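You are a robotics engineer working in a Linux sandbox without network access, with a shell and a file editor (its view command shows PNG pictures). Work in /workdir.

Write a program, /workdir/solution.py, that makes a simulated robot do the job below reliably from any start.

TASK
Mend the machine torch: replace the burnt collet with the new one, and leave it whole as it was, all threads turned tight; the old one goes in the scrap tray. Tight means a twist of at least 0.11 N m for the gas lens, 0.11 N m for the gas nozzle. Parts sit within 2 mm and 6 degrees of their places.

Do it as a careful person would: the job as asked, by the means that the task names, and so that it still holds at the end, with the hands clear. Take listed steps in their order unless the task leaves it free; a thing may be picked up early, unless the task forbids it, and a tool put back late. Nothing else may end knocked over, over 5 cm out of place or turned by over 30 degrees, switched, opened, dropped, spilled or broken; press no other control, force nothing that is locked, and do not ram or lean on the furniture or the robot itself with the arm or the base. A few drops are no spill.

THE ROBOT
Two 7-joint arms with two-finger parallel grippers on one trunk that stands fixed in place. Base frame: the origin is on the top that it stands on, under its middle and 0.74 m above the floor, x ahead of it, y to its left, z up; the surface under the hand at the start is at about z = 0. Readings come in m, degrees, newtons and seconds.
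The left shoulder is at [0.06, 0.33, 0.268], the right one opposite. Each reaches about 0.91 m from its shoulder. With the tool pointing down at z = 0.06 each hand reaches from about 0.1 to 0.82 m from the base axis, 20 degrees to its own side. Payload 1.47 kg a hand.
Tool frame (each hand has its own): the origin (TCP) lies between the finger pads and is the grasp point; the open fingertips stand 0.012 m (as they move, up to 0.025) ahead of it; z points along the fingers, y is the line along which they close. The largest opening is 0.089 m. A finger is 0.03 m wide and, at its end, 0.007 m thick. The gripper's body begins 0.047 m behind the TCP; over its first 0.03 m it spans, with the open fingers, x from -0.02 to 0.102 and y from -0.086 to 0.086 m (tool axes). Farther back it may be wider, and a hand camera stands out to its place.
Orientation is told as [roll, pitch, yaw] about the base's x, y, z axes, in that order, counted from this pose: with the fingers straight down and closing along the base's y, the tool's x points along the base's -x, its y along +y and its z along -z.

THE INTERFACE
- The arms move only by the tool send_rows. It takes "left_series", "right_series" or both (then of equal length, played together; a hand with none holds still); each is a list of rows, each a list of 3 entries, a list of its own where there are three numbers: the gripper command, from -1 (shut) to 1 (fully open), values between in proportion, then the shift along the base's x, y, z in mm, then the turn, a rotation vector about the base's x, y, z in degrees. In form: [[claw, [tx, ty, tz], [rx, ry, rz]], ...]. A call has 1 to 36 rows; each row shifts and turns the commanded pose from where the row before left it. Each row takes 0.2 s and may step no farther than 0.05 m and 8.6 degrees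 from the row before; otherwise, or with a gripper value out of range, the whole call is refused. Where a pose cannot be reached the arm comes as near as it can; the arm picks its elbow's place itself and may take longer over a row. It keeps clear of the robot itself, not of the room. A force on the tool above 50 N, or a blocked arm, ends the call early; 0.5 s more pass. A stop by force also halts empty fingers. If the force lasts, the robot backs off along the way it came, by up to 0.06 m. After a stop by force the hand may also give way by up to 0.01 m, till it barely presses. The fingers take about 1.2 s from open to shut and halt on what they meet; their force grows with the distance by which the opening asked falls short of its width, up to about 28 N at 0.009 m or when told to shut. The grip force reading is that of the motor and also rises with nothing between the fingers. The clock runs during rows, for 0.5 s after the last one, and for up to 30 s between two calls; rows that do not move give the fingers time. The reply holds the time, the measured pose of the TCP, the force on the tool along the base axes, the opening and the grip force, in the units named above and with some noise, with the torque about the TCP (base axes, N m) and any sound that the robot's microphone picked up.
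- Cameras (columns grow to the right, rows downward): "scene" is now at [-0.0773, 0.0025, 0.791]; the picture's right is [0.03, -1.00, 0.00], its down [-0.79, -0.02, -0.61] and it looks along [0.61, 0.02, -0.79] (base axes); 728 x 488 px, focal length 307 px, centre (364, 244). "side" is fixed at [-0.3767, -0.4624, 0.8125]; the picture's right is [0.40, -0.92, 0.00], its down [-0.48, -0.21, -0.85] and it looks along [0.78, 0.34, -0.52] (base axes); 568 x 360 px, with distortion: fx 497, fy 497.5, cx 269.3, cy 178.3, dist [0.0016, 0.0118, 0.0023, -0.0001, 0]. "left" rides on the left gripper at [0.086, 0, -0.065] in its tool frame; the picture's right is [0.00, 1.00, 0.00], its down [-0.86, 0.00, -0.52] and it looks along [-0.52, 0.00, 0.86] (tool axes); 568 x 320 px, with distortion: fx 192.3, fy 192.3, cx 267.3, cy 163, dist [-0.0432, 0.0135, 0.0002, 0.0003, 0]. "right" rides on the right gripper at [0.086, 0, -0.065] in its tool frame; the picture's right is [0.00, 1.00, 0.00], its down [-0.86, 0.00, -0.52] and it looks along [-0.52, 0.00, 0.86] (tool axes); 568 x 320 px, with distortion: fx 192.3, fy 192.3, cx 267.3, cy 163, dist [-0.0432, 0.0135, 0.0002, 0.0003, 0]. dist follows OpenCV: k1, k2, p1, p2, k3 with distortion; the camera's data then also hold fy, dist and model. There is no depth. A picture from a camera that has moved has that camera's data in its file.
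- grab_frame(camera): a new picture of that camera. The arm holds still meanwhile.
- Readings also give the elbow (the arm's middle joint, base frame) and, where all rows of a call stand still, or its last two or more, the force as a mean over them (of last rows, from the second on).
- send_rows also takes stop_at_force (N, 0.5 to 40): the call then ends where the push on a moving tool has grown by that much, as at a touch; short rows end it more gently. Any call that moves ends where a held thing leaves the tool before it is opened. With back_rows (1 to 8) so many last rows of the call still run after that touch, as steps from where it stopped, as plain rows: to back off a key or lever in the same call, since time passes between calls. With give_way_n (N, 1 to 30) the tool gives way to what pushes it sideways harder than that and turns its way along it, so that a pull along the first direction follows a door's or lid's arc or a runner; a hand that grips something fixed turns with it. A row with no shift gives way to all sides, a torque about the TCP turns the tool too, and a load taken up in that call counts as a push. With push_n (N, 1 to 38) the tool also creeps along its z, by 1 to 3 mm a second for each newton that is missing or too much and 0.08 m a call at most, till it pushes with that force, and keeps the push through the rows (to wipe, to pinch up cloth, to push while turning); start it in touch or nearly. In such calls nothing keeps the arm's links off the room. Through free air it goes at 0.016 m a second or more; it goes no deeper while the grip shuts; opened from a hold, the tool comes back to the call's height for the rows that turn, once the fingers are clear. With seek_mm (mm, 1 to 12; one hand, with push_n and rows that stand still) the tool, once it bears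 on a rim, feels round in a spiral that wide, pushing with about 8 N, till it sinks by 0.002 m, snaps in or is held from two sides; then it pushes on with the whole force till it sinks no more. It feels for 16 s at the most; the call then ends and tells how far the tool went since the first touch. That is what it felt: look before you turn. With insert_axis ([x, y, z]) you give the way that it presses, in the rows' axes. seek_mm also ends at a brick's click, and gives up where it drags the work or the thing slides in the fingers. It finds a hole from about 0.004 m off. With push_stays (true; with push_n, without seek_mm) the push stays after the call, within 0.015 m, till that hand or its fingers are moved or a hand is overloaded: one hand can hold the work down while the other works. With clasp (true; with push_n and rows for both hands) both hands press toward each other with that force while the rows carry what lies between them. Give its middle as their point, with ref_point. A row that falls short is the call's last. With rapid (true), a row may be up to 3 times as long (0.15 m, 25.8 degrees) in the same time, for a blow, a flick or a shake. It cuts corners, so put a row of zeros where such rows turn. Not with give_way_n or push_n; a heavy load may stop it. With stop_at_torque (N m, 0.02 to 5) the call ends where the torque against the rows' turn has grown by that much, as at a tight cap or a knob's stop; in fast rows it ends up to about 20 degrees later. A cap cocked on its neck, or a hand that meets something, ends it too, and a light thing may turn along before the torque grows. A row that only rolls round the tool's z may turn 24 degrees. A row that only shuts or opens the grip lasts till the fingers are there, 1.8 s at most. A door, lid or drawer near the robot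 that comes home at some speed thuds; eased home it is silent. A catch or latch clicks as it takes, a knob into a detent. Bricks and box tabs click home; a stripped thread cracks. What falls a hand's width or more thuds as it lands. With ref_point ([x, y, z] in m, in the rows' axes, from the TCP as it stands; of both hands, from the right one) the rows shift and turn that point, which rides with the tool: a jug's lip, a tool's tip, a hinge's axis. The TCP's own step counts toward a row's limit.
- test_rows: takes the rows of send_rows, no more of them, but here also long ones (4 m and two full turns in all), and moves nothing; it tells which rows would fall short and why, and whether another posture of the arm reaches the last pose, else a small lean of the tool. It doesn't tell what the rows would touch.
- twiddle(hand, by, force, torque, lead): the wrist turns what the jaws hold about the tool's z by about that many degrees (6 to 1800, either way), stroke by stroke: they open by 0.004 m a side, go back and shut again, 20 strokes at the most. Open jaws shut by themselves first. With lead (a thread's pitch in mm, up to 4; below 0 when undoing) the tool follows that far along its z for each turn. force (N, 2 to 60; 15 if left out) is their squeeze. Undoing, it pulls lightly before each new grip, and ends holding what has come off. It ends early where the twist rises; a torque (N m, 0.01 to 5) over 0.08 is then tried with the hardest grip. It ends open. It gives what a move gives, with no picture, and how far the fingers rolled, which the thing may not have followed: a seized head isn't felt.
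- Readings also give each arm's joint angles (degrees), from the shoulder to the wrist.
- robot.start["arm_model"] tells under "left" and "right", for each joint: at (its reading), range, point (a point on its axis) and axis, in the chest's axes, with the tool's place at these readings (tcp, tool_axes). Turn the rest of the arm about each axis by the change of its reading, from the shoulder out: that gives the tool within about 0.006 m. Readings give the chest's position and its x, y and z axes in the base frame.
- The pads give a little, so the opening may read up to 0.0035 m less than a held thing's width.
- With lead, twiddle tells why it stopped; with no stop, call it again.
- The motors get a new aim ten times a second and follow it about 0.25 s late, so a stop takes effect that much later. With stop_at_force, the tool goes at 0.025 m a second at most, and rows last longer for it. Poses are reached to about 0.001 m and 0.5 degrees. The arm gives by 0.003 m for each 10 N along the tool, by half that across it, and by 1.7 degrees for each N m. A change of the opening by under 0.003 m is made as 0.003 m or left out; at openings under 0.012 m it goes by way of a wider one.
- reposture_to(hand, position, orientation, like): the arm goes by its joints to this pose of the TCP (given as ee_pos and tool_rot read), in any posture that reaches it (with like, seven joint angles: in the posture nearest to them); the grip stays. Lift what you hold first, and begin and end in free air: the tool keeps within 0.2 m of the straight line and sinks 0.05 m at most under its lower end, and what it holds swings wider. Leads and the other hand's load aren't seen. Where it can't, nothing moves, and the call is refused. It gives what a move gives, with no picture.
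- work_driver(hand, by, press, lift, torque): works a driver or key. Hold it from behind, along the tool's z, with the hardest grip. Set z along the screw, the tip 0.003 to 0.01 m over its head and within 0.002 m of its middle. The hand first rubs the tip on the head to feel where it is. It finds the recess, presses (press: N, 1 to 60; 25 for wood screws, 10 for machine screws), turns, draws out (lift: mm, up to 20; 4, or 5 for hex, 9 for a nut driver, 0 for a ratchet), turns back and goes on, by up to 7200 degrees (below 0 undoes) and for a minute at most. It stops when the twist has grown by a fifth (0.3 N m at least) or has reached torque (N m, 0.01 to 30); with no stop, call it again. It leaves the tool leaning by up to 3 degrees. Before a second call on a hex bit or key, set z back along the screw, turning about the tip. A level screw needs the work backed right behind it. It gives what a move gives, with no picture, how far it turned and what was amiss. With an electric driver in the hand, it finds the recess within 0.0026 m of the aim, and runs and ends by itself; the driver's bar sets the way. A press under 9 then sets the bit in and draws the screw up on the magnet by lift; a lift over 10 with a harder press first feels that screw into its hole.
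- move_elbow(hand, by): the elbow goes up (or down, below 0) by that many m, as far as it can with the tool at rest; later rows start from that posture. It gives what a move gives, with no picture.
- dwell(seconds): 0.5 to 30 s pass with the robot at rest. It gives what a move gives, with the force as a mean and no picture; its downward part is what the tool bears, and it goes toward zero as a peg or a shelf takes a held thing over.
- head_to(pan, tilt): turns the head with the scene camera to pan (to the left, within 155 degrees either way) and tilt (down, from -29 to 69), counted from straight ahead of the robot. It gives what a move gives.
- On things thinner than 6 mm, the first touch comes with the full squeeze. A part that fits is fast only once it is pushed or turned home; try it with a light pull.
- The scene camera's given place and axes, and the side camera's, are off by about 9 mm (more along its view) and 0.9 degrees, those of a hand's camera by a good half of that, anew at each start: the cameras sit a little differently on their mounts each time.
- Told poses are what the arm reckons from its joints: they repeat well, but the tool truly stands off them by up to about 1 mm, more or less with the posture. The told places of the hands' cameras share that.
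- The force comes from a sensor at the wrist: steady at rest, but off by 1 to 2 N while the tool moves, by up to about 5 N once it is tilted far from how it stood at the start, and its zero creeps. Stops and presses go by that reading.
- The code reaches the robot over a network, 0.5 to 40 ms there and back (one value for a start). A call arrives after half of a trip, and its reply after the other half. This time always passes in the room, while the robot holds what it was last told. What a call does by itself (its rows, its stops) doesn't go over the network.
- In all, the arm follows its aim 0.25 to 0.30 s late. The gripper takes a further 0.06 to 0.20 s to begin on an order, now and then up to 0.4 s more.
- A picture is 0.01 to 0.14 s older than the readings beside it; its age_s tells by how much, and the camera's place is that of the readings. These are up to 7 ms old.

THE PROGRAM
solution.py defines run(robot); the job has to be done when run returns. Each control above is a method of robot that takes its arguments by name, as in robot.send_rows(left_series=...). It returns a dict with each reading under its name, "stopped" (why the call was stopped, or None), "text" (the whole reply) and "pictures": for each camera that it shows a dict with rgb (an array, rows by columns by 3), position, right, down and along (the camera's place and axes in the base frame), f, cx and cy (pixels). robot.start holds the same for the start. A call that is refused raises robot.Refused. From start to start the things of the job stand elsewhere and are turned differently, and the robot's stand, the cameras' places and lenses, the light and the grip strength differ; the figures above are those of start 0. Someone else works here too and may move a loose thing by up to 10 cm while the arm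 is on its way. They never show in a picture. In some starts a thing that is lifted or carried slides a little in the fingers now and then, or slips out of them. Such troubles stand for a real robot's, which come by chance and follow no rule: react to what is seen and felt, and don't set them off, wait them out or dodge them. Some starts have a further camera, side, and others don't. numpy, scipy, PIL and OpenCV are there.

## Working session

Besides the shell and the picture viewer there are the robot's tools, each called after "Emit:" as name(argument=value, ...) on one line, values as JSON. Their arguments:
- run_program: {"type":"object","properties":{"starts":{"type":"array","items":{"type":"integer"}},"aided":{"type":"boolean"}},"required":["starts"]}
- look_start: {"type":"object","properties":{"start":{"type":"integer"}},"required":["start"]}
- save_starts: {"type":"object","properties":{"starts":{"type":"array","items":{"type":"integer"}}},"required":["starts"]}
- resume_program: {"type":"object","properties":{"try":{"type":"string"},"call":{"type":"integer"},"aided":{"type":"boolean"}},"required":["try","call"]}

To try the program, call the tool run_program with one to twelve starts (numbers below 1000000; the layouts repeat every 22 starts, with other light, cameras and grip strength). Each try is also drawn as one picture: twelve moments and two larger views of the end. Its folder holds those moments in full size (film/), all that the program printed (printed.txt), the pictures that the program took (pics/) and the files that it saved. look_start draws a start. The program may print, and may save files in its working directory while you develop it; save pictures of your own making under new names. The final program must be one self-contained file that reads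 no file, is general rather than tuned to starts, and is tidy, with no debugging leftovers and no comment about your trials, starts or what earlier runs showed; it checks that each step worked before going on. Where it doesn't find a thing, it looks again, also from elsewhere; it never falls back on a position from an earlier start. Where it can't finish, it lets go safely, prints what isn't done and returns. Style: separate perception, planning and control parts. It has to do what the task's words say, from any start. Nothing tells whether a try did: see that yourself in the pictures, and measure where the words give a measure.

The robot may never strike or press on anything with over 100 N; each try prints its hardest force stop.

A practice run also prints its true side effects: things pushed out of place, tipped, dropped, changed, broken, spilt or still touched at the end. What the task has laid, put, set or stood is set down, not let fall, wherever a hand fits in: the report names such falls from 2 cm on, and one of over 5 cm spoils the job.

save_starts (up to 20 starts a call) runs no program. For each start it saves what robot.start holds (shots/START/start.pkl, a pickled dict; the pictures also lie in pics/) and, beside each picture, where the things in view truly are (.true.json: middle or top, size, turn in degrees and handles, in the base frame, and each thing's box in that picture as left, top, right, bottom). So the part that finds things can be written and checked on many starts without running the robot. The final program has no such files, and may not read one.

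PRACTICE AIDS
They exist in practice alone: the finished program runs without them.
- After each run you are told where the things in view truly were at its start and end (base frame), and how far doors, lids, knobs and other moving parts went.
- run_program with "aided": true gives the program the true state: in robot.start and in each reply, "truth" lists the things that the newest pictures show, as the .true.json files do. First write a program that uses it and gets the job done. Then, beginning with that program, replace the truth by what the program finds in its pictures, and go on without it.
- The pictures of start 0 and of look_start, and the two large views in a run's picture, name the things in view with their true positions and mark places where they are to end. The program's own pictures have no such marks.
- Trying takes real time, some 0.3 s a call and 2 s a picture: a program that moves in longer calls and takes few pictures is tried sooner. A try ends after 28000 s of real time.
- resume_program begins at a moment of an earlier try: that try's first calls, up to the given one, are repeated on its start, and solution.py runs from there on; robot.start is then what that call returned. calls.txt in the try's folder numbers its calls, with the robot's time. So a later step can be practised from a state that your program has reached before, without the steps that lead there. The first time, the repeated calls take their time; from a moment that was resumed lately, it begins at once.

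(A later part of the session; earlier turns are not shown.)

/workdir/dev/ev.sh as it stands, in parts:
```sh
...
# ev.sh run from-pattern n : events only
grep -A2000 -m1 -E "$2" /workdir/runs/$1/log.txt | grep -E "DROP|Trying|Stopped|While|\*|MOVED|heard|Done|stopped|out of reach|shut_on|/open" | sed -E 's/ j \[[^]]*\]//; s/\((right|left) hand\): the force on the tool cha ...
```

```bash
cd /workdir && cat src/g_plan.py
```

```text
# ----------------------------------------------------------------------------
# Planning
# ----------------------------------------------------------------------------

FINGER_REACH = 0.0245    # from the TCP to the tips of nearly shut fingers
FINGER_HALF_WIDTH = 0.013
FINGER_ROOM = 0.020      # how much wider than a part the fingers open round it
TIGHT_ROOM = 0.006       # the same, where other things leave no more
FULL_OPENING = 0.0887
UPPER_ARM, FOREARM, WRIST_BACK, WRIST_ASIDE, ARM_STRETCH = 0.298, 0.351, 0.247, 0.076, 0.632
MOST_SWING = 115.0       # of the hand's camera, from pointing away from the shoulder
MOST_TILT = 65.0
ROW_TURN = 8.0
LEAST_BEND = 20.0        # of the wrist; a straighter one may flip over


def tool_axes(yaw, tilt=0.0):
    """The fingers point down, tilted toward the camera's side, which lies at `yaw`."""
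    return turn("z", yaw) @ turn("y", -tilt) @ np.diag([1.0, -1.0, -1.0])


def tilt_of(tool):
    return float(np.degrees(np.arccos(np.clip(-tool.axes[2, 2], -1, 1))))


def tilt_cost(tilt):
    return (tilt / 12) ** 2 if tilt < MOST_TILT else np.inf


def tips_height(tool):
    return tool((0, 0, FINGER_REACH))[2] - FINGER_HALF_WIDTH * abs(tool.axes[2, 0])


def hovering(tool, height):
    """The pose from which open fingers come down to this one, square to their closing line, with tips this high."""
    way = UP - tool.axes[2, 1] * tool.axes[:, 1]
    return tool.shifted(max(height - tips_height(tool), 0) * way / way[2])


def hand_balls(opening):
    """Balls (x, y, z, radius) that fill out the hand, in the tool's frame."""
    balls = [(0.086, 0, -0.068, 0.024), (0.05, 0, -0.085, 0.015),
             (0, 0, -0.13, 0.048), (0, 0, -0.18, 0.045), (0, 0, -0.24, 0.055)]
    for side in (-1, 1):
        balls += [(x, side * (opening / 2 + 0.004), z, 0.0045)
                  for x in (-0.011, 0, 0.011) for z in (0.019, 0.010, 0.001)]
        balls += [(x, side * (opening / 2 + 0.007), -0.012, 0.009) for x in (-0.007, 0.007)]
        balls += [(0, side * (opening / 2 + 0.013), -0.030, 0.017), (0, side * (opening / 2 + 0.022), -0.058, 0.020),
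                  (0, side * 0.035, -0.068, 0.022), (0, side * 0.02, -0.09, 0.04)]
    return np.array(balls)


def held_balls(part, grip):
    corners = np.vstack([piece[::4] if len(piece) > 8 else piece for piece in part.shape])
    return np.column_stack([grip(corners), np.zeros(len(corners))])


def between(start, end, spin, share):
    """The pose part way along a straight move that turns by `spin` about the vertical."""
    rest = turn("z", -spin) @ end.axes @ start.axes.T
    lean = Rotation.from_rotvec(share * Rotation.from_matrix(rest).as_rotvec()).as_matrix()
    return Pose(start.place + share * (end.place - start.place), turn("z", share * spin) @ lean @ start.axes)


def steps(start, end, spin, length):
    """Poses evenly along a straight move, no more than this length and a row's turn apart; the last is its end."""
    rest = Rotation.from_matrix(turn("z", -spin) @ end.axes @ start.axes.T).magnitude()
    count = max(np.linalg.norm(end.place - start.place) / length, (abs(spin) + np.degrees(rest)) / ROW_TURN, 1)
    count = int(np.ceil(count))
    return [between(start, end, spin, (k + 1) / count) for k in range(count)]


def waypoints(start, legs, length):
    """The poses of all the steps along these legs (pose, spin), from the start on. Each leg ends with a pause."""
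    tools = [start]
    for goal, spin in legs:
        tools += steps(tools[-1], goal, spin, length) + [goal]
    return tools


def rise(world, part, pose):
    """How far a part has to rise from this pose till it is free to move sideways."""
    bearer = world.bearer(pose.place)
    if world.socket(pose) is TORCH:
        return part.seat[2] + part.entry + 0.007 - pose.place[2]
    return max(0.015, bearer.height + 0.008 - part.bottom(pose)) if bearer in (HOLDER, TRAY) else 0.015


def resting(part, spot, attitudes):
    """The poses in which a part rests on a spot with one of these attitudes, whichever way it faces."""
    return [part.at_rest(spot, turn("z", yaw) @ axes) for axes in attitudes
            for yaw in range(0, 360 if part.symmetry or axes[2, 2] < 0.9 else 1, 30)]


def upright_grasps(part, pose, exact):
    """Lists of the tool's poses for taking a standing part, each with a penalty. `exact` ones suit its seat."""
    for aside in (0,) if exact else (0, -0.009, 0.009):
        for tilt in (0,) if exact and part.thread else (0, 10, 20, 30, 40):
            tips = (0, 0, part.pinch + 0.005 * np.tan(np.radians(tilt)))
            yield 10 * (aside != 0), [pose * Pose(tips, tool_axes(yaw, tilt)) * Pose((aside, 0, -FINGER_REACH))
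                                      for yaw in range(0, 360, 180 if part.symmetry else 15)]


def fallen_grasps(part, pose):
    """Lists of the tool's poses for taking a part that is not upright, each with one closing line and a penalty."""
    axes = part.unspun(pose).axes
    lines = [(axes @ turn("z", spin)[:, 1], part.holds, 0) for spin in range(0, 180, 90 if part.symmetry else 30)]
    if not part.symmetry and part is not ELECTRODE:
        lines.append((axes[:, 2], [part.height / 2], 3))
    most_slope = max(0.3, min(abs(line[2]) for line, *_ in lines))
    # Square-ended fingers tend to ride over the electrode, where their corners get hold of it.
    leans = (((0,), 15 * (part is ELECTRODE)), ((-20, 20, -35, 35, -45, 45, -55, 55), 0))
    for bite, shallow in ((0.006, 0), (0.003, 3), (0.0, 6 if part is ELECTRODE else 20)):
        for line, holds, endwise in (entry for entry in lines if abs(entry[0][2]) <= most_slope):
            down = line[2] * line - UP
            down /= np.linalg.norm(down)
            for (tilts, blunt), (rank, hold) in product(leans, enumerate(holds)):
                attitudes = [np.column_stack([np.cross(across, down), across, down]) @ turn("y", tilt)
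                             for across in (line, -line) for tilt in tilts]
                for aside in (0, bite - FINGER_HALF_WIDTH, FINGER_HALF_WIDTH - bite):
                    pad = Pose((aside, 0, FINGER_REACH - bite)).inverse()
                    yield (shallow + endwise + blunt + 50 * line[2] ** 2 + rank + (aside != 0),
                           [Pose(pose((0, 0, hold)), attitude) * pad for attitude in attitudes])


def grip_on(part, pose, tool):
    """The part's pose in the tool's frame once the fingers have shut on it and centred it."""
    grip = tool.inverse() * pose
    return Pose(grip.place * (1, 0, 1) - (0, part.ends(grip.axes[1]).mean(), 0), grip.axes)


def holding(part, grip, berth):
    """The tool's poses that hold a part at this berth. A round part may be spun about its axis."""
    if part.symmetry:
        spins = [0]
    else:
        spins = range(0, 360, 15) if upright(berth) else [heading(-berth.axes[2]) - heading(grip.axes[2])]
    return [berth * Pose(axes=turn("z", spin)) * grip.inverse() for spin in spins]


@dataclass
class Grasp:
    cost: float = np.inf
    tool: Pose = None
    opening: float = 0.0


@dataclass
class Shove:
    cost: float = np.inf
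    tool: Pose = None
    shift: np.ndarray = None


class Planner:
    """Chooses one arm's poses and ways among the things in `world` (thing: pose)."""

    def __init__(self, side, shoulders, world):
        self.side, self.world = side, world
        self.shoulder = shoulders[side]
        self.fixtures = [(HEAD_POST, Pose()), *((ARM_FOOT if other == side else RESTING_ARM, Pose.level(*at[:2]))
                                                for other, at in shoulders.items())]
        self.failed = []    # grasps that have not worked

    def bearing(self, place):
        return heading(place - self.shoulder)

    def swing(self, tool):
        return wrap(tool.yaw - self.bearing(tool.place))

    def wrist(self, tool):
        """Where the forearm ends."""
        along = tool.axes[:, 2]
        back = self.shoulder - tool.place
        inward = back - (back @ along) * along
        return tool.place - WRIST_BACK * along + WRIST_ASIDE * inward / np.linalg.norm(inward)

    def stretch(self, tool):
        """How far the arm's two long links have to span."""
        return float(np.linalg.norm(self.wrist(tool) - self.shoulder))

    def bend(self, tool):
        """How much more steeply than the forearm the fingers point down, with the elbow up."""
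        span, stretch = self.wrist(tool) - self.shoulder, self.stretch(tool)
        cosine = (stretch ** 2 + FOREARM ** 2 - UPPER_ARM ** 2) / (2 * stretch * FOREARM)
        outward = tool.axes[:, 2] @ turn("z", self.bearing(tool.place))[:, 0]
        return np.degrees(np.arctan2(-tool.axes[2, 2], outward) + np.arcsin(span[2] / stretch)
                          - np.arccos(np.clip(cosine, -1, 1)))

    def highest_elbow(self, tool):
        span, stretch = self.wrist(tool) - self.shoulder, self.stretch(tool)
        cosine = (stretch ** 2 + UPPER_ARM ** 2 - FOREARM ** 2) / (2 * stretch * UPPER_ARM)
        return self.shoulder[2] + UPPER_ARM * np.sin(np.arcsin(span[2] / stretch) + np.arccos(np.clip(cosine, -1, 1)))

    def elbow_room(self, tool):
        """How much nearer to the shoulder the wrist may come before the arm is folded up."""
        return apart(tool((0, 0, -WRIST_BACK)), self.shoulder) - 0.19

    def reaches(self, tool):
        return self.elbow_room(tool) > 0 and self.stretch(tool) <= ARM_STRETCH and self.bend(tool) > LEAST_BEND

    def gaps(self, tools, balls, things):
        """For each pose, the room that the hand and forearm leave to each of the things, fixtures and bench."""
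        centres = []
        for tool in tools:
            wrist = self.wrist(tool)
            forearm = wrist + np.outer((0, 0.14, 0.28, 0.42), self.shoulder + 0.2 * UP - wrist)
            centres.append(np.vstack([tool(balls[:, :3]), forearm]))
        centres, radii = np.vstack(centres), np.concatenate([balls[:, 3], np.full(4, 0.06)])
        things = [*things.items(), *self.fixtures, (BENCH, Pose())]
        return np.column_stack([(thing.distance(pose.inverse()(centres)).reshape(len(tools), -1) - radii).min(1)
                                - 0.01 * (thing is LEAFLET) for thing, pose in things])

    def costs(self, tools, opening, things, lift=0.0):
        """How awkward each pose is among these things, with room to rise from it; infinite if it can't be taken."""
        costs = np.full(len(tools), np.inf)
        fit = [k for k, tool in enumerate(tools) if tilt_of(tool) < MOST_TILT and abs(self.swing(tool)) <= MOST_SWING
               and self.reaches(tool) and self.reaches(tool.raised(lift))]
        if fit:
            gaps = self.gaps([tools[k].raised(h) for k in fit for h in (0, lift)], hand_balls(opening), things)
            for k, gap in zip(fit, gaps.reshape(len(fit), 2, -1).min(1)):
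                if gap.min() > 0.002:
                    costs[k] = (4 * (np.maximum(1 - gap[:-1] / 0.035, 0) ** 2).sum() + tilt_cost(tilt_of(tools[k]))
                                + 0.5 * (self.swing(tools[k]) / MOST_SWING) ** 2
                                + max(self.stretch(tools[k]) - 0.60, 0) / 0.04)
        return costs

    def allows(self, tool, opening):
        return bool(np.isfinite(self.costs([tool], opening, self.world)[0]))

    def open_above(self, tool, opening, things):
        """Whether the hand can come down to this pose without meeting anything that overhangs."""
        column = [hovering(tool, height) for height in (0.03, 0.045, 0.06, 0.075, 0.09)]
        return self.gaps(column, hand_balls(opening), things).min() > 0.001

    def obstacles(self, part, pose):
        """The things to keep clear of, when the hand has to come close to a part with this pose."""
        socket = self.world.socket(pose)
        return self.world.without(part, *([socket, *self.world.riders(socket)] if socket else []))

    def placing(self, part, grip, berths):
        """The least cost of holding the part at one of these berths, and the tool's pose for it."""
        tools = [tool for berth in berths for tool in holding(part, grip, berth)]
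        costs = self.costs([tool.raised(0.003) for tool in tools], part.span(grip.axes[1]) + FINGER_ROOM,
                           self.obstacles(part, berths[0]), rise(self.world, part, berths[0]))
        return float(costs.min()), tools[int(np.argmin(costs))]

    def grasp(self, part, pose, berths, most=np.inf):
        """The best grasp, at less than the `most` cost, for taking the part from this pose to one of these berths."""
        if upright(pose):
            exact = TORCH in (self.world.socket(pose), self.world.socket(berths[0]))
            options, things = list(upright_grasps(part, pose, exact)), self.obstacles(part, pose)
        else:
            options, things = list(fallen_grasps(part, pose)), {**self.world, part: pose}
        stands, best = all(map(upright, berths)), Grasp(most)
        for room, cramped in ((FINGER_ROOM, 0), (TIGHT_ROOM, 20)):
            for penalty, tools in options:
                opening, penalty = part.span(tools[0].axes[:, 1] @ pose.axes) + room, penalty + cramped
                tools = [tool for tool in tools if penalty + tilt_cost(tilt_of(tool))
                         + (tilt_cost(angle(tool.axes[:, 2], -pose.axes[:, 2])) if stands else 0) < best.cost]
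                costs = self.costs(tools, opening, things, rise(self.world, part, pose)) + penalty
                for cost, tool in sorted(zip(costs, tools), key=lambda option: option[0]):
                    cost += 10 * sum(np.linalg.norm(tool.place - other.place) < 0.005
                                     and np.trace(tool.axes.T @ other.axes) > 2.97 for other in self.failed)
                    if cost < best.cost and self.open_above(tool, opening, things):
                        cost += self.placing(part, grip_on(part, pose, tool), berths)[0]
                        best = Grasp(cost, tool, opening) if cost < best.cost else best
        return best if best.tool else Grasp()

    def within_reach(self, tool):
        """This pose, drawn in toward the shoulder as far as it has to be."""
        inward = turn("z", self.bearing(tool.place)) @ (-0.005, 0, 0)
        while self.stretch(tool) > ARM_STRETCH and apart(tool.place, self.shoulder) > 0.3:
            tool = tool.shifted(inward)
        return tool

    def route(self, start, goal, spin, height, ahead):
        """Legs (pose, spin) up to a height, across and down. It turns with little tilt, so far `ahead` of the robot."""
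        first, last = (self.within_reach(end.raised(max(height - end.place[2], 0))) for end in (start, goal))
        if not ahead and (max(tilt_of(start), tilt_of(goal)) < 12 or abs(spin) < 20):
            return [(first, 0.0), (last, spin), (goal, 0.0)]
        second, third = (self.within_reach(Pose((max(end.place[0], ahead), *end.place[1:]), tool_axes(end.yaw)))
                         for end in (first, last))
        return [(first, 0.0), (second, 0.0), (third, spin), (last, 0.0), (goal, 0.0)]

    def ways(self, start, goal, swing, balls, things):
        """Yields the routes that keep the hand clear, the lowest first, and then the least tight of the others.

        `swing` is the camera's present swing, with the full turns that the wrist has made.
        """
        def rooms(tools):
            return np.column_stack([self.gaps(tools, balls, things), [self.elbow_room(tool) for tool in tools]])

        spin = wrap(self.bearing(goal.place) - self.bearing(start.place)) + self.swing(goal) - swing
        wanted, tight = np.minimum(rooms([start, goal]).min(0) - 0.003, 0.025), []
        for ahead, height in product((0.0, 0.3), np.arange(min(start.place[2], goal.place[2]), 0.46, 0.03)):
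            legs = self.route(start, goal, spin, height, ahead)
            lack = (wanted - rooms(waypoints(start, legs, 0.012))).max()
            if lack <= 0:
                yield legs
            else:
                tight.append((lack, legs))
        yield from (legs for _, legs in sorted(tight, key=lambda option: option[0])[:3])

    def viewpoints(self, spot, height, opening):
        """Poses, at least this high over a spot, from which the hand's camera looks at it from up to three sides."""
        poses = []
        for swing in (-95, 0, 95):
            axes = tool_axes(self.bearing(spot) + swing)
            wanted = [Pose(spot + z * UP + axes[:, 0] * (0.6 * z - 0.047), axes) for z in np.arange(height, 0.3, 0.03)]
            tools = [self.within_reach(tool) for tool in wanted]
            costs, gaps = self.costs(tools, opening, self.world), self.gaps(tools, hand_balls(opening), self.world)
            poses += [tool for tool, aim, cost, gap in zip(tools, wanted, costs, gaps.min(1))
                      if cost < 6 and gap > 0.018 and apart(tool.place, aim.place) < height][:1]
        return poses

    def rest_pose(self):
        """Out to its own side, clear of the work and of the scene camera's view."""
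        bearing = 65.0 * np.sign(self.shoulder[1])
        place = self.shoulder + turn("z", bearing) @ (0.33, 0, 0.15)
        return Pose(place, tool_axes(bearing - 90.0 * np.sign(bearing)))

    def openness(self, part, spots, roomy):
        """How well the hand gets at the part on each of these spots of the bench; if `roomy`, a tilted hand."""
        wanted, stretch = (0.14, 0.52) if roomy else (0.09, 0.59)
        room = np.min([thing.distance(pose.inverse()(spots + height * UP)) - girth
                       for thing, pose in [*self.world.items(), *self.fixtures] if thing is not part
                       for height, girth in ((0.005, 0.0), (0.12, 0.04))], axis=0)
        return [min(gap, wanted) - 0.1 * apart(spot, self.world[TORCH].place)
                - 2 * max(self.stretch(Pose(spot + 0.15 * UP, tool_axes(0))) - stretch, 0)
                - max(0.28 - apart(spot, self.shoulder), 0) - max(0.2 - apart(spot, (0, 0)), 0)
                for spot, gap in zip(spots, room)]

    def free_spot(self, part, roomy=False):
        """An open place near the torch for the part."""
        spots = self.world[TORCH](list(product(np.linspace(-0.4, 0.4, 41), np.linspace(-0.22, 0.22, 23), [0])))
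        return spots[int(np.argmax(self.openness(part, spots, roomy)))]

    def shove(self, part, pose):
        """The best push with shut fingers for bringing a loose part into the open."""
        others, best = self.world.without(part), Shove()
        points, middle = pose(part.skin[part.colour][0]), pose(part.middle) * (1, 1, 0)
        shifts = [turn("z", bearing) @ (length, 0, 0) for bearing in range(0, 360, 15) for length in (0.03, 0.06)]
        before, *after = self.openness(part, middle + np.array([np.zeros(3), *shifts]), False)
        for loss, shift in sorted(zip(300 * np.subtract(before, after), shifts), key=lambda option: option[0]):
            gaps = [min(thing.distance(at.inverse()(points + share * shift)).min() for thing, at in others.items())
                    for share in np.linspace(0, 1, 6)]
            if min(gaps) < min(gaps[0], 0) - 0.002:
                continue
            frame = Pose.level(*middle[:2], part.bottom(pose) + 0.002, heading(shift))
            ahead, across, _ = frame.inverse()(points).T
            for back, aside in product((0.010, 0.018, 0.030), np.linspace(across.min(), across.max(), 5)):
                cost = loss + 200 * abs(aside)
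                if cost < min(best.cost, 10):
                    toe = frame((ahead[np.abs(across - aside) < 0.01].min() - back, aside, 0))
                    stroke = shift + back * frame.axes[:, 0]
                    awkward, tool = self.sweeping(part, toe, stroke)
                    best = min(best, Shove(cost + 0.3 * awkward, tool, stroke), key=lambda option: option.cost)
        return best

    def sweeping(self, part, toe, stroke):
        """The least cost of sweeping the fingers' lowest edge from this point onto the part, and the tool's pose."""
        attitudes = [tool_axes(yaw, tilt) for yaw in range(0, 360, 20) for tilt in (0, -20, 20, -35, 35, -50, 50)]
        tools = [Pose(toe, axes) * Pose((FINGER_HALF_WIDTH * np.sign(axes[2, 0]), 0, -FINGER_REACH))
                 for axes in attitudes]
        costs = self.costs(tools, 0.0, self.world, 0.03)
        for share in (1.0, 0.3, 0.65):
            fit = np.flatnonzero(np.isfinite(costs))
            later = self.costs([tools[k].shifted(share * stroke) for k in fit], 0.0, self.world.without(part))
            costs[fit] = np.maximum(costs[fit], later)
        return next(((cost, tool) for cost, tool in sorted(zip(costs, tools), key=lambda option: option[0])
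                     if np.isinf(cost) or self.open_above(tool, 0.0, self.world)), (np.inf, None))


def best_grasp(planners, part, pose, berths, most=np.inf):
    """The planner whose arm suits best for this move, and its grasp. The first planner is preferred."""
    first, best = planners[0], planners[0].grasp(part, pose, berths, most)
    other = planners[1].grasp(part, pose, berths, min(best.cost, most) - 3)
    return (planners[1], replace(other, cost=other.cost + 3)) if other.tool else (first, best)


def stopover(planners, part, pose, berths):
    """A pose on the bench from which the part is more easily taken to these berths; None if there is no need."""
    least, stop = best_grasp(planners, part, pose, berths)[1].cost, None
    if least < 45 or (part is ELECTRODE and upright(pose)):
        return None
    spots = {tuple(planner.free_spot(part, roomy=not upright(pose))) for planner in planners}
    attitudes = [np.eye(3)] if upright(pose) else [part.levelled(pose, [side]) for side in part.sides]
    attitudes = sorted(attitudes, key=lambda axes: -axes[2] @ pose.axes[2])[:2]
    for option in (option for spot in spots for option in resting(part, spot, attitudes)):
        cost = 5 + best_grasp(planners, part, option, berths, least - 5)[1].cost
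        if cost < least:
            cost += best_grasp(planners, part, pose, [option], least - cost)[1].cost
            least, stop = (cost, option) if cost < least else (least, stop)
    if np.isinf(least):     # it may take more stages: first into the open as it is, then off its head
        for spot in spots:
            far, headlong = apart(spot, pose.place) > 0.05, pose.axes[2, 2] < -0.9
            turned = [part.levelled(pose, part.attitudes)] if far else attitudes if headlong else []
            for option in resting(part, spot, turned):
                cost = best_grasp(planners, part, pose, [option], least)[1].cost
                least, stop = (cost, option) if cost < least else (least, stop)
    return stop
```

```bash
cd /workdir && grep -n "can't be put" runs/038_start2198/log.txt; n=$(grep -n "can't be put" runs/038_start2198/log.txt | head -1 | cut -d: -f1); sed -n "$((n-22)),$((n+25))p" runs/038_start2198/log.txt | sed -E 's/ j \[[^]]*\]//; s#/follow/send2?##; s#/send2##' | cut -c1-210
```

```text
138:Trying again, since the gas lens can't be put down from this grasp.
      r move/go/follow 2 t 214.7 p [0.6504, -0.0253, 0.1312] e [-0.2  0.4  0.3] r [0.1, 0.1, 97.2] F [0.5, 0.0, 0.2] Tz 0.0 w 0.036 
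      r unscrew/rewind/shut_on 1 t 216.1 p [0.6504, -0.0253, 0.1312] e [-0.2  0.4  0.3] r [0.1, 0.1, 97.2] F [0.2, 0.1, 0.4] Tz 0.01 w 0.0221 
      r pick/unscrew/roll 16 t 219.8 p [0.6505, -0.0258, 0.132] e [-0.1 -0.1  0.2] r [-0.1, 0.2, -42.8] F [0.6, 0.7, 0.3] Tz 0.02 w 0.0221 
      r unscrew/rewind/open 1 t 221.0 p [0.6505, -0.0258, 0.1319] e [-0.1 -0.1  0.1] r [-0.1, 0.2, -42.8] F [0.5, 0.1, 0.1] Tz 0.0 w 0.0365 
      r unscrew/rewind/roll 11 t 223.8 p [0.65, -0.0254, 0.1316] e [-0.6  0.3 -0.2] r [0.1, 0.0, 97.1] F [0.5, 0.0, 0.3] Tz -0.01 w 0.0365 
      r move/go/follow 2 t 224.7 p [0.65, -0.0255, 0.1315] e [-0.6  0.2 -0.3] r [0.1, 0.0, 97.3] F [0.5, 0.1, 0.5] Tz 0.0 w 0.0365 
      r unscrew/rewind/shut_on 1 t 226.1 p [0.6504, -0.0254, 0.1315] e [-0.2  0.3 -0.3] r [0.0, 0.0, 97.3] F [2.2, 0.4, 0.3] Tz 0.0 w 0.0223 
      r pick/unscrew/roll 16 t 229.8 p [0.6505, -0.0257, 0.1322] e [-0.1 -0.  -0.5] r [0.0, 0.2, -42.8] F [0.4, 0.3, 0.5] Tz 0.02 w 0.0223 
      r unscrew/rewind/open 1 t 231.0 p [0.6505, -0.0257, 0.1322] e [-0.1 -0.  -0.5] r [0.0, 0.2, -42.8] F [0.4, 0.2, 0.1] Tz -0.01 w 0.0355 
      r unscrew/rewind/roll 11 t 233.8 p [0.6494, -0.0254, 0.1324] e [-1.2  0.3 -0.3] r [0.1, 0.1, 97.2] F [0.5, 0.3, 0.3] Tz 0.0 w 0.0355 
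      r move/go/follow 2 t 234.7 p [0.6499, -0.0254, 0.1323] e [-0.7  0.3 -0.4] r [0.1, 0.1, 97.2] F [0.7, 0.1, 0.4] Tz 0.01 w 0.0355 
      r unscrew/rewind/shut_on 1 t 236.1 p [0.6505, -0.0255, 0.1328] e [-0.1  0.2  0.1] r [0.0, 0.1, 97.2] F [2.1, 0.7, 0.4] Tz -0.01 w 0.0221 
      r pick/unscrew/roll 16 t 239.9 p [0.6505, -0.0254, 0.1334] e [-0.1  0.3 -0.2] r [0.0, 0.1, -42.6] F [0.3, 0.5, 0.5] Tz 0.02 w 0.0221 
      r unscrew/rewind/open 1 t 241.0 p [0.6505, -0.0254, 0.1334] e [-0.1  0.3 -0.2] r [0.0, 0.1, -42.6] F [0.5, 0.2, 0.4] Tz -0.01 w 0.036 
      r unscrew/rewind/roll 11 t 243.8 p [0.6507, -0.0257, 0.1335] e [ 0.1 -0.  -0.1] r [-0.1, 0.1, 97.2] F [0.6, 0.0, 0.3] Tz -0.01 w 0.036 
      r move/go/follow 2 t 244.8 p [0.6505, -0.0256, 0.1333] e [-0.1  0.1 -0.3] r [0.0, 0.1, 97.4] F [0.5, 0.3, 0.2] Tz -0.01 w 0.036 
      r unscrew/rewind/shut_on 1 t 246.1 p [0.6505, -0.0257, 0.1333] e [-0.1 -0.  -0.3] r [0.0, 0.1, 97.4] F [0.5, 0.1, 0.4] Tz 0.01 w 0.0221 
      r pick/unscrew/roll 16 t 249.9 p [0.65, -0.0257, 0.1342] e [-0.6 -0.  -0.3] r [-0.1, 0.3, -42.9] F [0.7, 0.6, -0.2] Tz -0.01 w 0.0221 
      r pick/unscrew/resists_pull 2 t 250.8 p [0.6503, -0.0257, 0.1339] e [-0.3 -0.  -0.6] r [-0.1, 0.2, -43.0] F [0.6, 0.5, -0.3] Tz 0.0 w 0.0221 
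      r pick/unscrew/resists_pull 3 t 252.0 p [0.6501, -0.0257, 0.137] e [-0.5 -0.  -0.5] r [-0.1, 0.2, -43.0] F [0.5, 0.4, -0.4] Tz 0.0 w 0.0221 
      r pick/feel/follow 12 t 255.0 p [0.6504, -0.0257, 0.1907] e [-0.2 -0.   0.2] r [-0.1, 0.2, -42.9] F [0.4, 0.1, -0.5] Tz -0.01 w 0.0221 
      r move/go/follow 2 t 255.9 p [0.6497, -0.0256, 0.2082] e [-0.9  0.1 -0.3] r [-0.1, 0.3, -43.0] F [0.6, 0.4, -0.4] Tz -0.01 w 0.0221 
Trying again, since the gas lens can't be put down from this grasp.
      r travel/go/follow 23 t 261.3 p [0.6263, -0.205, 0.1126] e [-0.3  0.3  0.1] r [0.0, 0.3, -165.0] F [0.7, 0.2, -0.2] Tz 0.0 w 0.0221 
   v020 right carry
   * check_grip None gas lens at [ 0.6242 -0.2055  0.0821] yaw -15.0 lean 0.3 ERR [-1.8 -1.6 -0.9] tyaw 6.0 ttilt 0 cpu 0.2
      r put/feel/follow 16 t 265.4 p [0.6289, -0.2042, 0.0383] e [-0.1  0.5 -0.2] r [0.0, 0.3, -165.0] F [0.7, 0.3, -0.3] Tz 0.0 w 0.0221 
      r put/feel/follow 11 t 267.3 p [0.6286, -0.2043, 0.0301] e [-0.4  0.4 -0. ] r [0.0, 0.3, -165.0] F [0.6, 0.5, 0.5] Tz 0.01 w 0.0221 stopped in row 7 (right hand): the force on the tool changed by as much 
      r free_hand/put/open 1 t 268.7 p [0.6286, -0.2043, 0.03] e [-0.4  0.4 -0.1] r [-0.1, 0.3, -165.0] F [0.5, 0.2, 0.1] Tz 0.0 w 0.0425 
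      r move/go/follow 3 t 269.8 p [0.6287, -0.2042, 0.0627] e [-0.3  0.5  0.2] r [0.0, 0.3, -165.0] F [0.5, 0.3, 0.2] Tz 0.0 w 0.0425 
   v021 right put
      r free_hand/feel/follow 11 t 272.6 p [0.6285, -0.2046, 0.1122] e [-0.5  0.1 -0.3] r [-0.1, 0.3, -165.0] F [0.6, 0.1, -0.1] Tz 0.0 w 0.0425 
      r travel/go/follow 18 t 276.9 p [0.6379, -0.2954, 0.2298] e [-0.6  0.1 -0.2] r [0.1, 0.2, 97.6] F [1.0, 0.4, 0.1] Tz -0.01 w 0.0425 
   v022 right look_at
      r travel/go/follow 17 t 280.9 p [0.7148, -0.1856, 0.2299] e [-0.9  0.1 -0.1] r [-0.2, 0.5, -167.4] F [0.5, 0.3, 0.1] Tz 0.0 w 0.0425 
   v023 right look_at
      r travel/go/follow 17 t 285.0 p [0.5993, -0.1182, 0.2299] e [-0.3  0.2 -0.1] r [-0.2, 0.2, -72.4] F [0.7, 0.1, 0.0] Tz 0.0 w 0.0425 
   v024 right look_at
      r travel/go/follow 29 t 291.5 p [0.6325, -0.2213, 0.1135] e [-0.2  0.3  0.1] r [0.0, 0.2, 97.8] F [0.7, 0.5, 0.0] Tz 0.0 w 0.0425 
   v025 right look_at
      r travel/go/follow 17 t 295.6 p [0.6487, -0.1986, 0.113] e [ 0.   0.  -0.4] r [0.1, 0.3, -167.5] F [0.7, 0.4, -0.1] Tz 0.0 w 0.0425 
   v026 right look_at
      r travel/go/follow 17 t 299.6 p [0.6238, -0.1844, 0.1134] e [-0.6  0.3 -0. ] r [0.0, 0.1, -72.2] F [0.9, 0.3, 0.0] Tz 0.0 w 0.0425 
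   v027 right look_at
   * find_part True gas lens at [ 0.6286 -0.2043  0.0012] yaw -25.3 lean 0.3 ERR [ 0.6 -0.2  1.2] tyaw 6.0 ttilt 0 cpu 7.8
Done: unscrew the gas lens.
      r travel/go/follow 23 t 312.9 p [0.1991, -0.6284, 0.4181] e [-0.5  0.6  0.2] r [-0.2, 0.2, -154.6] F [0.9, 0.3, -0.2] Tz 0.0 w 0.0425 
      l pick/approach/open 1 t 314.2 p [0.1995, 0.629, 0.4177] e [-0.1 -0.2 -0.2] r [-0.2, 0.0, 154.9] F [0.6, -0.4, -0.2] Tz 0.01 w 0.0235 
```

```bash
cd /workdir && cat src/f3_eyes.py && cat src/h_arm.py
```

```text
ORIGINAL_PARTS = (OLD_COLLET, ELECTRODE, LENS, NOZZLE, GUIDE)


class Eyes:
    """Takes the pictures, and keeps the world and the grips in line with them."""

    def __init__(self, robot, world):
        self.robot, self.world, self.mounts = robot, world, {}
        self.overview = None

    def view(self, camera, own=()):
        return View(self.robot.grab_frame(camera=camera)["pictures"][camera], self.mounts.get(camera), own)

    def hand(self, arm):
        own = finger_pieces(arm.tool, arm.opening)
        return self.view(arm.side, own)

    def scene(self, place):
        tilt = np.degrees(np.arctan2(0.8, np.hypot(*place[:2]) + 0.08))
        self.robot.head_to(pan=heading(place), tilt=float(min(tilt, 68)))
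        return self.view("scene")

    def find_torch(self):
        """Looks about with the head till it sees the torch, whose place is then known to a few centimetres."""
        whole = torch_with({part: Pose(part.seat) for part in ORIGINAL_PARTS})
        for bearing in (0, 45, -45, 90, -90):
            torch = Pose(turn("z", bearing) @ (0.5, 0, 0))
            for _ in range(2):
                self.overview = self.scene(torch.place)
                leaflet = find([self.overview], LEAFLET, {}, (0, 0), 1.1)
                torch = find([self.overview], whole, {LEAFLET: leaflet} if leaflet else {}, (0, 0), 1.0, least=0.5)
                if torch is None:
                    break
            else:
                self.world.update({TORCH: torch, **{part: torch * Pose(part.seat) for part in ORIGINAL_PARTS}})
                self.find_loose([self.overview], LEAFLET, torch.place, 0.7)
                return
        raise Trouble("the torch is nowhere to be seen")

    def calibrate(self, side, views):
        """Finds how this hand's camera sits on its mount, and tells whether that worked."""
        fitted, rough = self.world.fitted(), self.world[TORCH]
        torch, others = torch_with(fitted), self.world.without(TORCH, *fitted)
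        pose = rough if self.mounts else find(views, torch, others, rough.place, 0.08, least=0.5)
        if pose is None:
            return False
        mount, pose, share = calibrate(views, torch, pose, others)
        if share < 0.55:
            return False
        if not self.mounts:
            self.mounts["scene"] = sighting_mount(self.overview, rough(torch.middle), pose(torch.middle))
            self.overview.remount(self.mounts["scene"])
        self.mounts[side] = mount
        self.world.move(TORCH, pose)
        return True

    def find_loose(self, views, thing, near, radius, held=None, least=0.55):
        """Looks for a thing that stands on the bench, and tells whether it is found."""
        others = {**self.world.without(thing, *self.world.riders(thing)), **(held or {})}

        def faces_the_work(pose):
            return pose.inverse()(self.world[TORCH].place)[1] < 0

        pose = find(views, thing, others, near, radius, faces_the_work if thing is LEAFLET else None, least)
        if pose is None:
            return False
        pose = locate(views, thing, pose, others)[0]
        if thing is HOLDER:
            pose = max(pose, pose * Pose.level(0, 0, 0, 180),
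                       key=lambda option: agreement(views, thing, option, others, 0.004)[0])
        elif thing in self.world and thing.symmetry == 180 and abs(wrap(pose.yaw - self.world[thing].yaw)) > 90:
            pose = pose * Pose.level(0, 0, 0, 180)
        self.world.move(thing, pose)
        return True

    def leads(self, views, part, centre):
        """The spots round this centre at which a closer look may find the part."""
        spots = [pose(part.middle) for pose in self.world.sockets(part) if apart(pose.place, centre) < 0.08]
        for guise in guises(part):
            spots += [spot for vote, spot in sightings(views, guise, self.world.without(part))
                      if vote > (0.4 if guise is BARE_WIRE else 0.2) and apart(spot, centre) < 0.35][:4]
        return [*spots[:3], np.array([*centre[:2], 0.002]), *spots[3:]]

    def sighted(self, views, part, spot):
        """Yields the poses in which the part is seen near this spot, in a socket or however it has fallen."""
        others = self.world.without(part)
        poses = [pose for pose in self.world.sockets(part) if apart(pose.place, spot) < 0.03]
        poses += [self.leaning(views)[0] for pose in poses if self.world.socket(pose) is HOLDER]
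        score, pose = max(((agreement(views, part, pose, others, 0.002)[0] + outlined(views, part, pose, others), pose)
                           for pose in poses), key=lambda option: option[0], default=(0.0, None))
        if score > 0.68:
            yield pose
        for guise in guises(part):
            radius, least = (0.06, 0.3) if guise is BARE_WIRE else (0.1, 0.15)
            places = [place for vote, place in sightings(views, guise, others)
                      if vote > 0.5 and apart(place, spot) < radius]
            fits = [fallen_pose(views, part, guise, place, self.world) for place in places[:3]]
            for pose, score in sorted(fits, key=lambda fit: -fit[1]):
                if (score > least if part is ELECTRODE
                        else outlined(views, part, pose, others) > (0.33 if score > least else 0.65)):
                    yield pose

    def find_part(self, views, part, spot, plausible):
        """Looks for a part near this spot, and tells whether it is found."""
        for pose in filter(plausible, self.sighted(views, part, spot)):
            self.world[part] = pose
            return True
        return False

    def misses(self, view, thing, held=None):
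        """Whether the view shows the thing's place with neither its colours nor its outline."""
        others, pose = {**self.world.without(thing), **(held or {})}, self.world[thing]
        if thing is LENS and self.world.socket(pose):   # one view can't tell it from the brass under it
            return False
        thing = thing if upright(pose) else guises(thing)[0]
        score, weight, _ = likeness(view, thing, pose, others, 0.005)
        return weight > 0.15 and score < 0.35 and outlined([view], thing, pose, others) < 0.55

    def track(self, view, held=None):
        """Follows the things on the bench that someone has moved, and tells whether there are any."""
        moved = False
        for thing, pose in self.world.without(TORCH, LEAFLET).items():
            if upright(pose) and pose.place[2] < 0.002 and self.misses(view, thing, held):
                moved |= self.find_loose([view], thing, pose(thing.middle), 0.13, held, 0.65)
        return moved

    def follow_knocks(self, views, lost, spot):
        """Follows the things near this spot that the lost part may have pushed a little aside as it fell."""
        for thing, pose in self.world.without(TORCH).items():
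            if not isinstance(thing, Part) and thing.distance(pose.inverse()([spot])) < 0.08:
                others = self.world.without(thing, lost)
                fitted, share = locate(views, thing, pose, others)
                if share > max(0.35, outlined(views, thing, pose, others) + 0.1):
                    self.world.move(thing, fitted)

    def refine(self, views, thing, held=None):
        """Fits the place of a thing, or of the torch with what is on it, to these close views."""
        pose, parts = self.world[thing], self.world.fitted() if thing is TORCH else {}
        others = {**self.world.without(thing, *parts), **(held or {})}
        if thing is TORCH:
            pose, share = measure(views, torch_with(parts), pose, pose, (0.0015, 0.0015, 0, 0, 0, 0.5), others)
        else:
            pose, share = locate(views, thing, pose, others)
        if share > 0.35:
            self.world.move(thing, pose)
        return share > 0.35

    def leaning(self, views):
        """The pose of the electrode as it leans in the holder's hole, and the share of its outline found."""
        hole = self.world.small_hole()
        return measure(views, ELECTRODE, hole, hole.raised(HOLE_DEPTH / 2), (0.0003, 0.0003, 0, 3, 3, 0),
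                       self.world.without(ELECTRODE), FAR)

    def measure_lean(self, views):
        """Notes how the electrode leans in the holder's hole, and tells whether it is there."""
        self.world[ELECTRODE], share = self.leaning(views)
        return share > 0.35

    def check_grip(self, arm, view, pressed=False):
        """Corrects the grip by the picture. A part that has been `pressed` on something may lean.

        One picture can't tell a slide down from a shift toward the camera,
        so only a change that is too large for a shift counts as a slide.
        """
        pose = arm.tool * arm.grip
        found = (electrode_in_hand(view, pose, arm.tool, pressed) if arm.load is ELECTRODE
                 else part_in_hand(view, arm.load, pose, arm.tool, pressed, self.world))
        arm.grip = arm.tool.inverse() * found


# ----------------------------------------------------------------------------
# Control
# ----------------------------------------------------------------------------

STILL = (np.zeros(3), np.zeros(3))
MOST_ROWS = 36


def moves_through(tools):
    """The (shift, turn) pairs that lead from each of these poses to the next."""
    return [(b.place - a.place, Rotation.from_matrix(b.axes @ a.axes.T).as_rotvec(degrees=True))
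            for a, b in zip(tools, tools[1:])]


class Arm:
    """Moves one arm and its gripper. `aim` is the commanded pose and `tool` the measured one."""

    def __init__(self, robot, side, planner):
        self.robot, self.side, self.planner = robot, side, planner
        self.readings = robot.start
        self.aim, self.asked_opening = self.tool, self.opening
        self.load, self.grip = None, None
        model = robot.start["arm_model"][side]
        self.wrist_sense = -np.sign(np.dot(model["axis"][6], model["tool_axes"][2]))

    def reading(self, name):
        return np.array(self.readings[f"{self.side}_{name}"], float)

    @property
    def tool(self):
        axes = Rotation.from_euler("xyz", self.reading("tool_rot"), degrees=True).as_matrix()
        return Pose(self.reading("ee_pos"), axes @ np.diag([-1.0, 1.0, -1.0]))

    @property
    def opening(self):
        return float(self.reading("width"))

    @property
    def swing(self):
        """The camera's swing from pointing away from the shoulder, as the wrist is wound."""
        wound = self.wrist_sense * self.reading("joint angles")[6]
        return wound + wrap(self.planner.swing(self.tool) - wound)

    @property
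    def held(self):
        """The part in the hand, if there is one, with its pose."""
        return {self.load: self.tool * self.grip} if self.load else {}

    def holds(self, part, grip):
        return -0.0033 - part.taper < self.opening - part.span(grip.axes[1]) < 0.002

    def rows(self, moves):
        """These (shift, turn) pairs as the robot takes them."""
        claw = float(np.clip(2 * self.asked_opening / FULL_OPENING - 1, -1, 1))
        rows = [[claw, np.round(1000 * shift, 1).tolist(), spin.tolist()] for shift, spin in moves]
        return {f"{self.side}_series": rows}

    def send(self, moves, **options):
        """Plays (shift, turn) rows as far as the arm follows them, and tells whether something stopped them."""
        # The robot takes shifts in tenths of a millimetre, so each row makes up for the one before.
        totals = np.round(np.cumsum([np.zeros(3)] + [shift for shift, _ in moves], axis=0), 4)
        moves = list(zip(np.diff(totals, axis=0), (spin for _, spin in moves)))
        for first in range(0, len(moves), MOST_ROWS):
            batch, before = moves[first:first + MOST_ROWS], self.aim
            self.readings = self.robot.send_rows(**self.rows(batch), **options)
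            for shift, spin in batch:
                self.aim = Pose(self.aim.place + shift,
                                Rotation.from_rotvec(spin, degrees=True).as_matrix() @ self.aim.axes)
            stopped = self.readings["stopped"]
            short = "out of reach" in self.readings["text"] or np.linalg.norm(self.aim.place - self.tool.place) > 0.005
            if stopped and "on the row's line" in stopped:
                way = self.aim.place - before.place
                self.aim = before.shifted(way * ((self.tool.place - before.place) @ way) / (way @ way + 1e-12))
            elif stopped or short or "push_n" in options:
                self.aim = self.tool
            if self.load and not self.holds(self.load, self.grip):
                part, self.load = self.load, None
                raise Slip(part, self.tool.place)
            if stopped or short:
                break
        return bool(stopped)

    def follow(self, legs, pace, **options):
        """Goes straight from pose to pose; each leg is (pose, spin about the vertical)."""
        return self.send(moves_through(waypoints(self.aim, legs, pace)), **options)

    def can_follow(self, legs):
        """Asks the robot whether these legs are in reach and clear of its own body."""
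        tools = waypoints(self.aim, legs, 0.03)
        picked = np.linspace(0, len(tools) - 1, min(len(tools), MOST_ROWS + 1)).round().astype(int)
        return "fall short" not in self.robot.test_rows(**self.rows(moves_through([tools[k] for k in picked])))["text"]

    def go(self, legs, pace):
        """Follows the legs through free air. A push may have left the robot's aim off; that is made up for."""
        goal = legs[-1][0]
        for _ in range(2):
            if self.follow(legs, pace):
                raise Setback("the hand has met something")
            miss = np.linalg.norm(self.tool.place - goal.place)
            if miss < 0.0015:
                return
            self.aim, legs = self.tool, [(goal, 0.0)]
        if miss > 0.004:
            raise Setback("the arm has fallen short")

    def move(self, goal):
        self.go([(goal, wrap(goal.yaw - self.aim.yaw))], 0.03)

    def travel(self, goal):
        """Goes round and over the things on the bench to this pose."""
        sag = self.planner.highest_elbow(self.tool) - self.reading("elbow")[2]
        if sag > 0.1:
            self.readings = self.robot.move_elbow(hand=self.side, by=float(sag))
            self.aim = self.tool
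        balls = hand_balls(self.opening)
        if self.load:
            balls = np.vstack([balls, held_balls(self.load, self.grip)])
        ways = self.planner.ways(self.aim, goal, self.swing, balls, self.planner.world.without(self.load))
        legs = next(filter(self.can_follow, ways), None)
        if legs is None:
            raise Setback("the arm has no way to its goal")
        self.go(legs, 0.03 if self.load else 0.04)

    def feel(self, goal, force, pace=0.005):
        """Goes slowly toward the goal, and tells whether it touched something on the way."""
        return self.follow([(goal, wrap(goal.yaw - self.aim.yaw))], pace, stop_at_force=force)

    def seek(self, force=6):
        """Feels round in a spiral till the held part sinks, then pushes it home."""
        self.send([STILL] * 2, push_n=force, seek_mm=4, insert_axis=[0, 0, -1])

    def roll(self, degrees, rate, lead=0.0, **options):
        """Turns about the vertical, rising by `lead` for each turn to the left."""
        count = int(np.ceil(abs(degrees) / rate))
        row = (lead * degrees / 360 / max(count, 1) * UP, degrees / max(count, 1) * UP)
        return self.send([row] * count + [STILL], **options)

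    def resists_pull(self):
        """Lifts the held part a little, and comes down again if it holds the hand back."""
        self.send([STILL] * 2)
        before = self.reading("force")[2]
        self.send([(0.003 * UP, np.zeros(3)), STILL, STILL])
        resists = self.reading("force")[2] < before - 4
        if resists:
            self.send([(-0.003 * UP, np.zeros(3)), STILL])
        return resists

    def open(self, opening):
        self.load, self.asked_opening = None, opening
        self.send([STILL])

    def shut_on(self, part, grip):
        self.asked_opening = 0.0
        self.send([STILL])
        if not self.holds(part, grip):
            raise Setback(f"the fingers have missed the {part.name}")
        self.load, self.grip = part, grip
```

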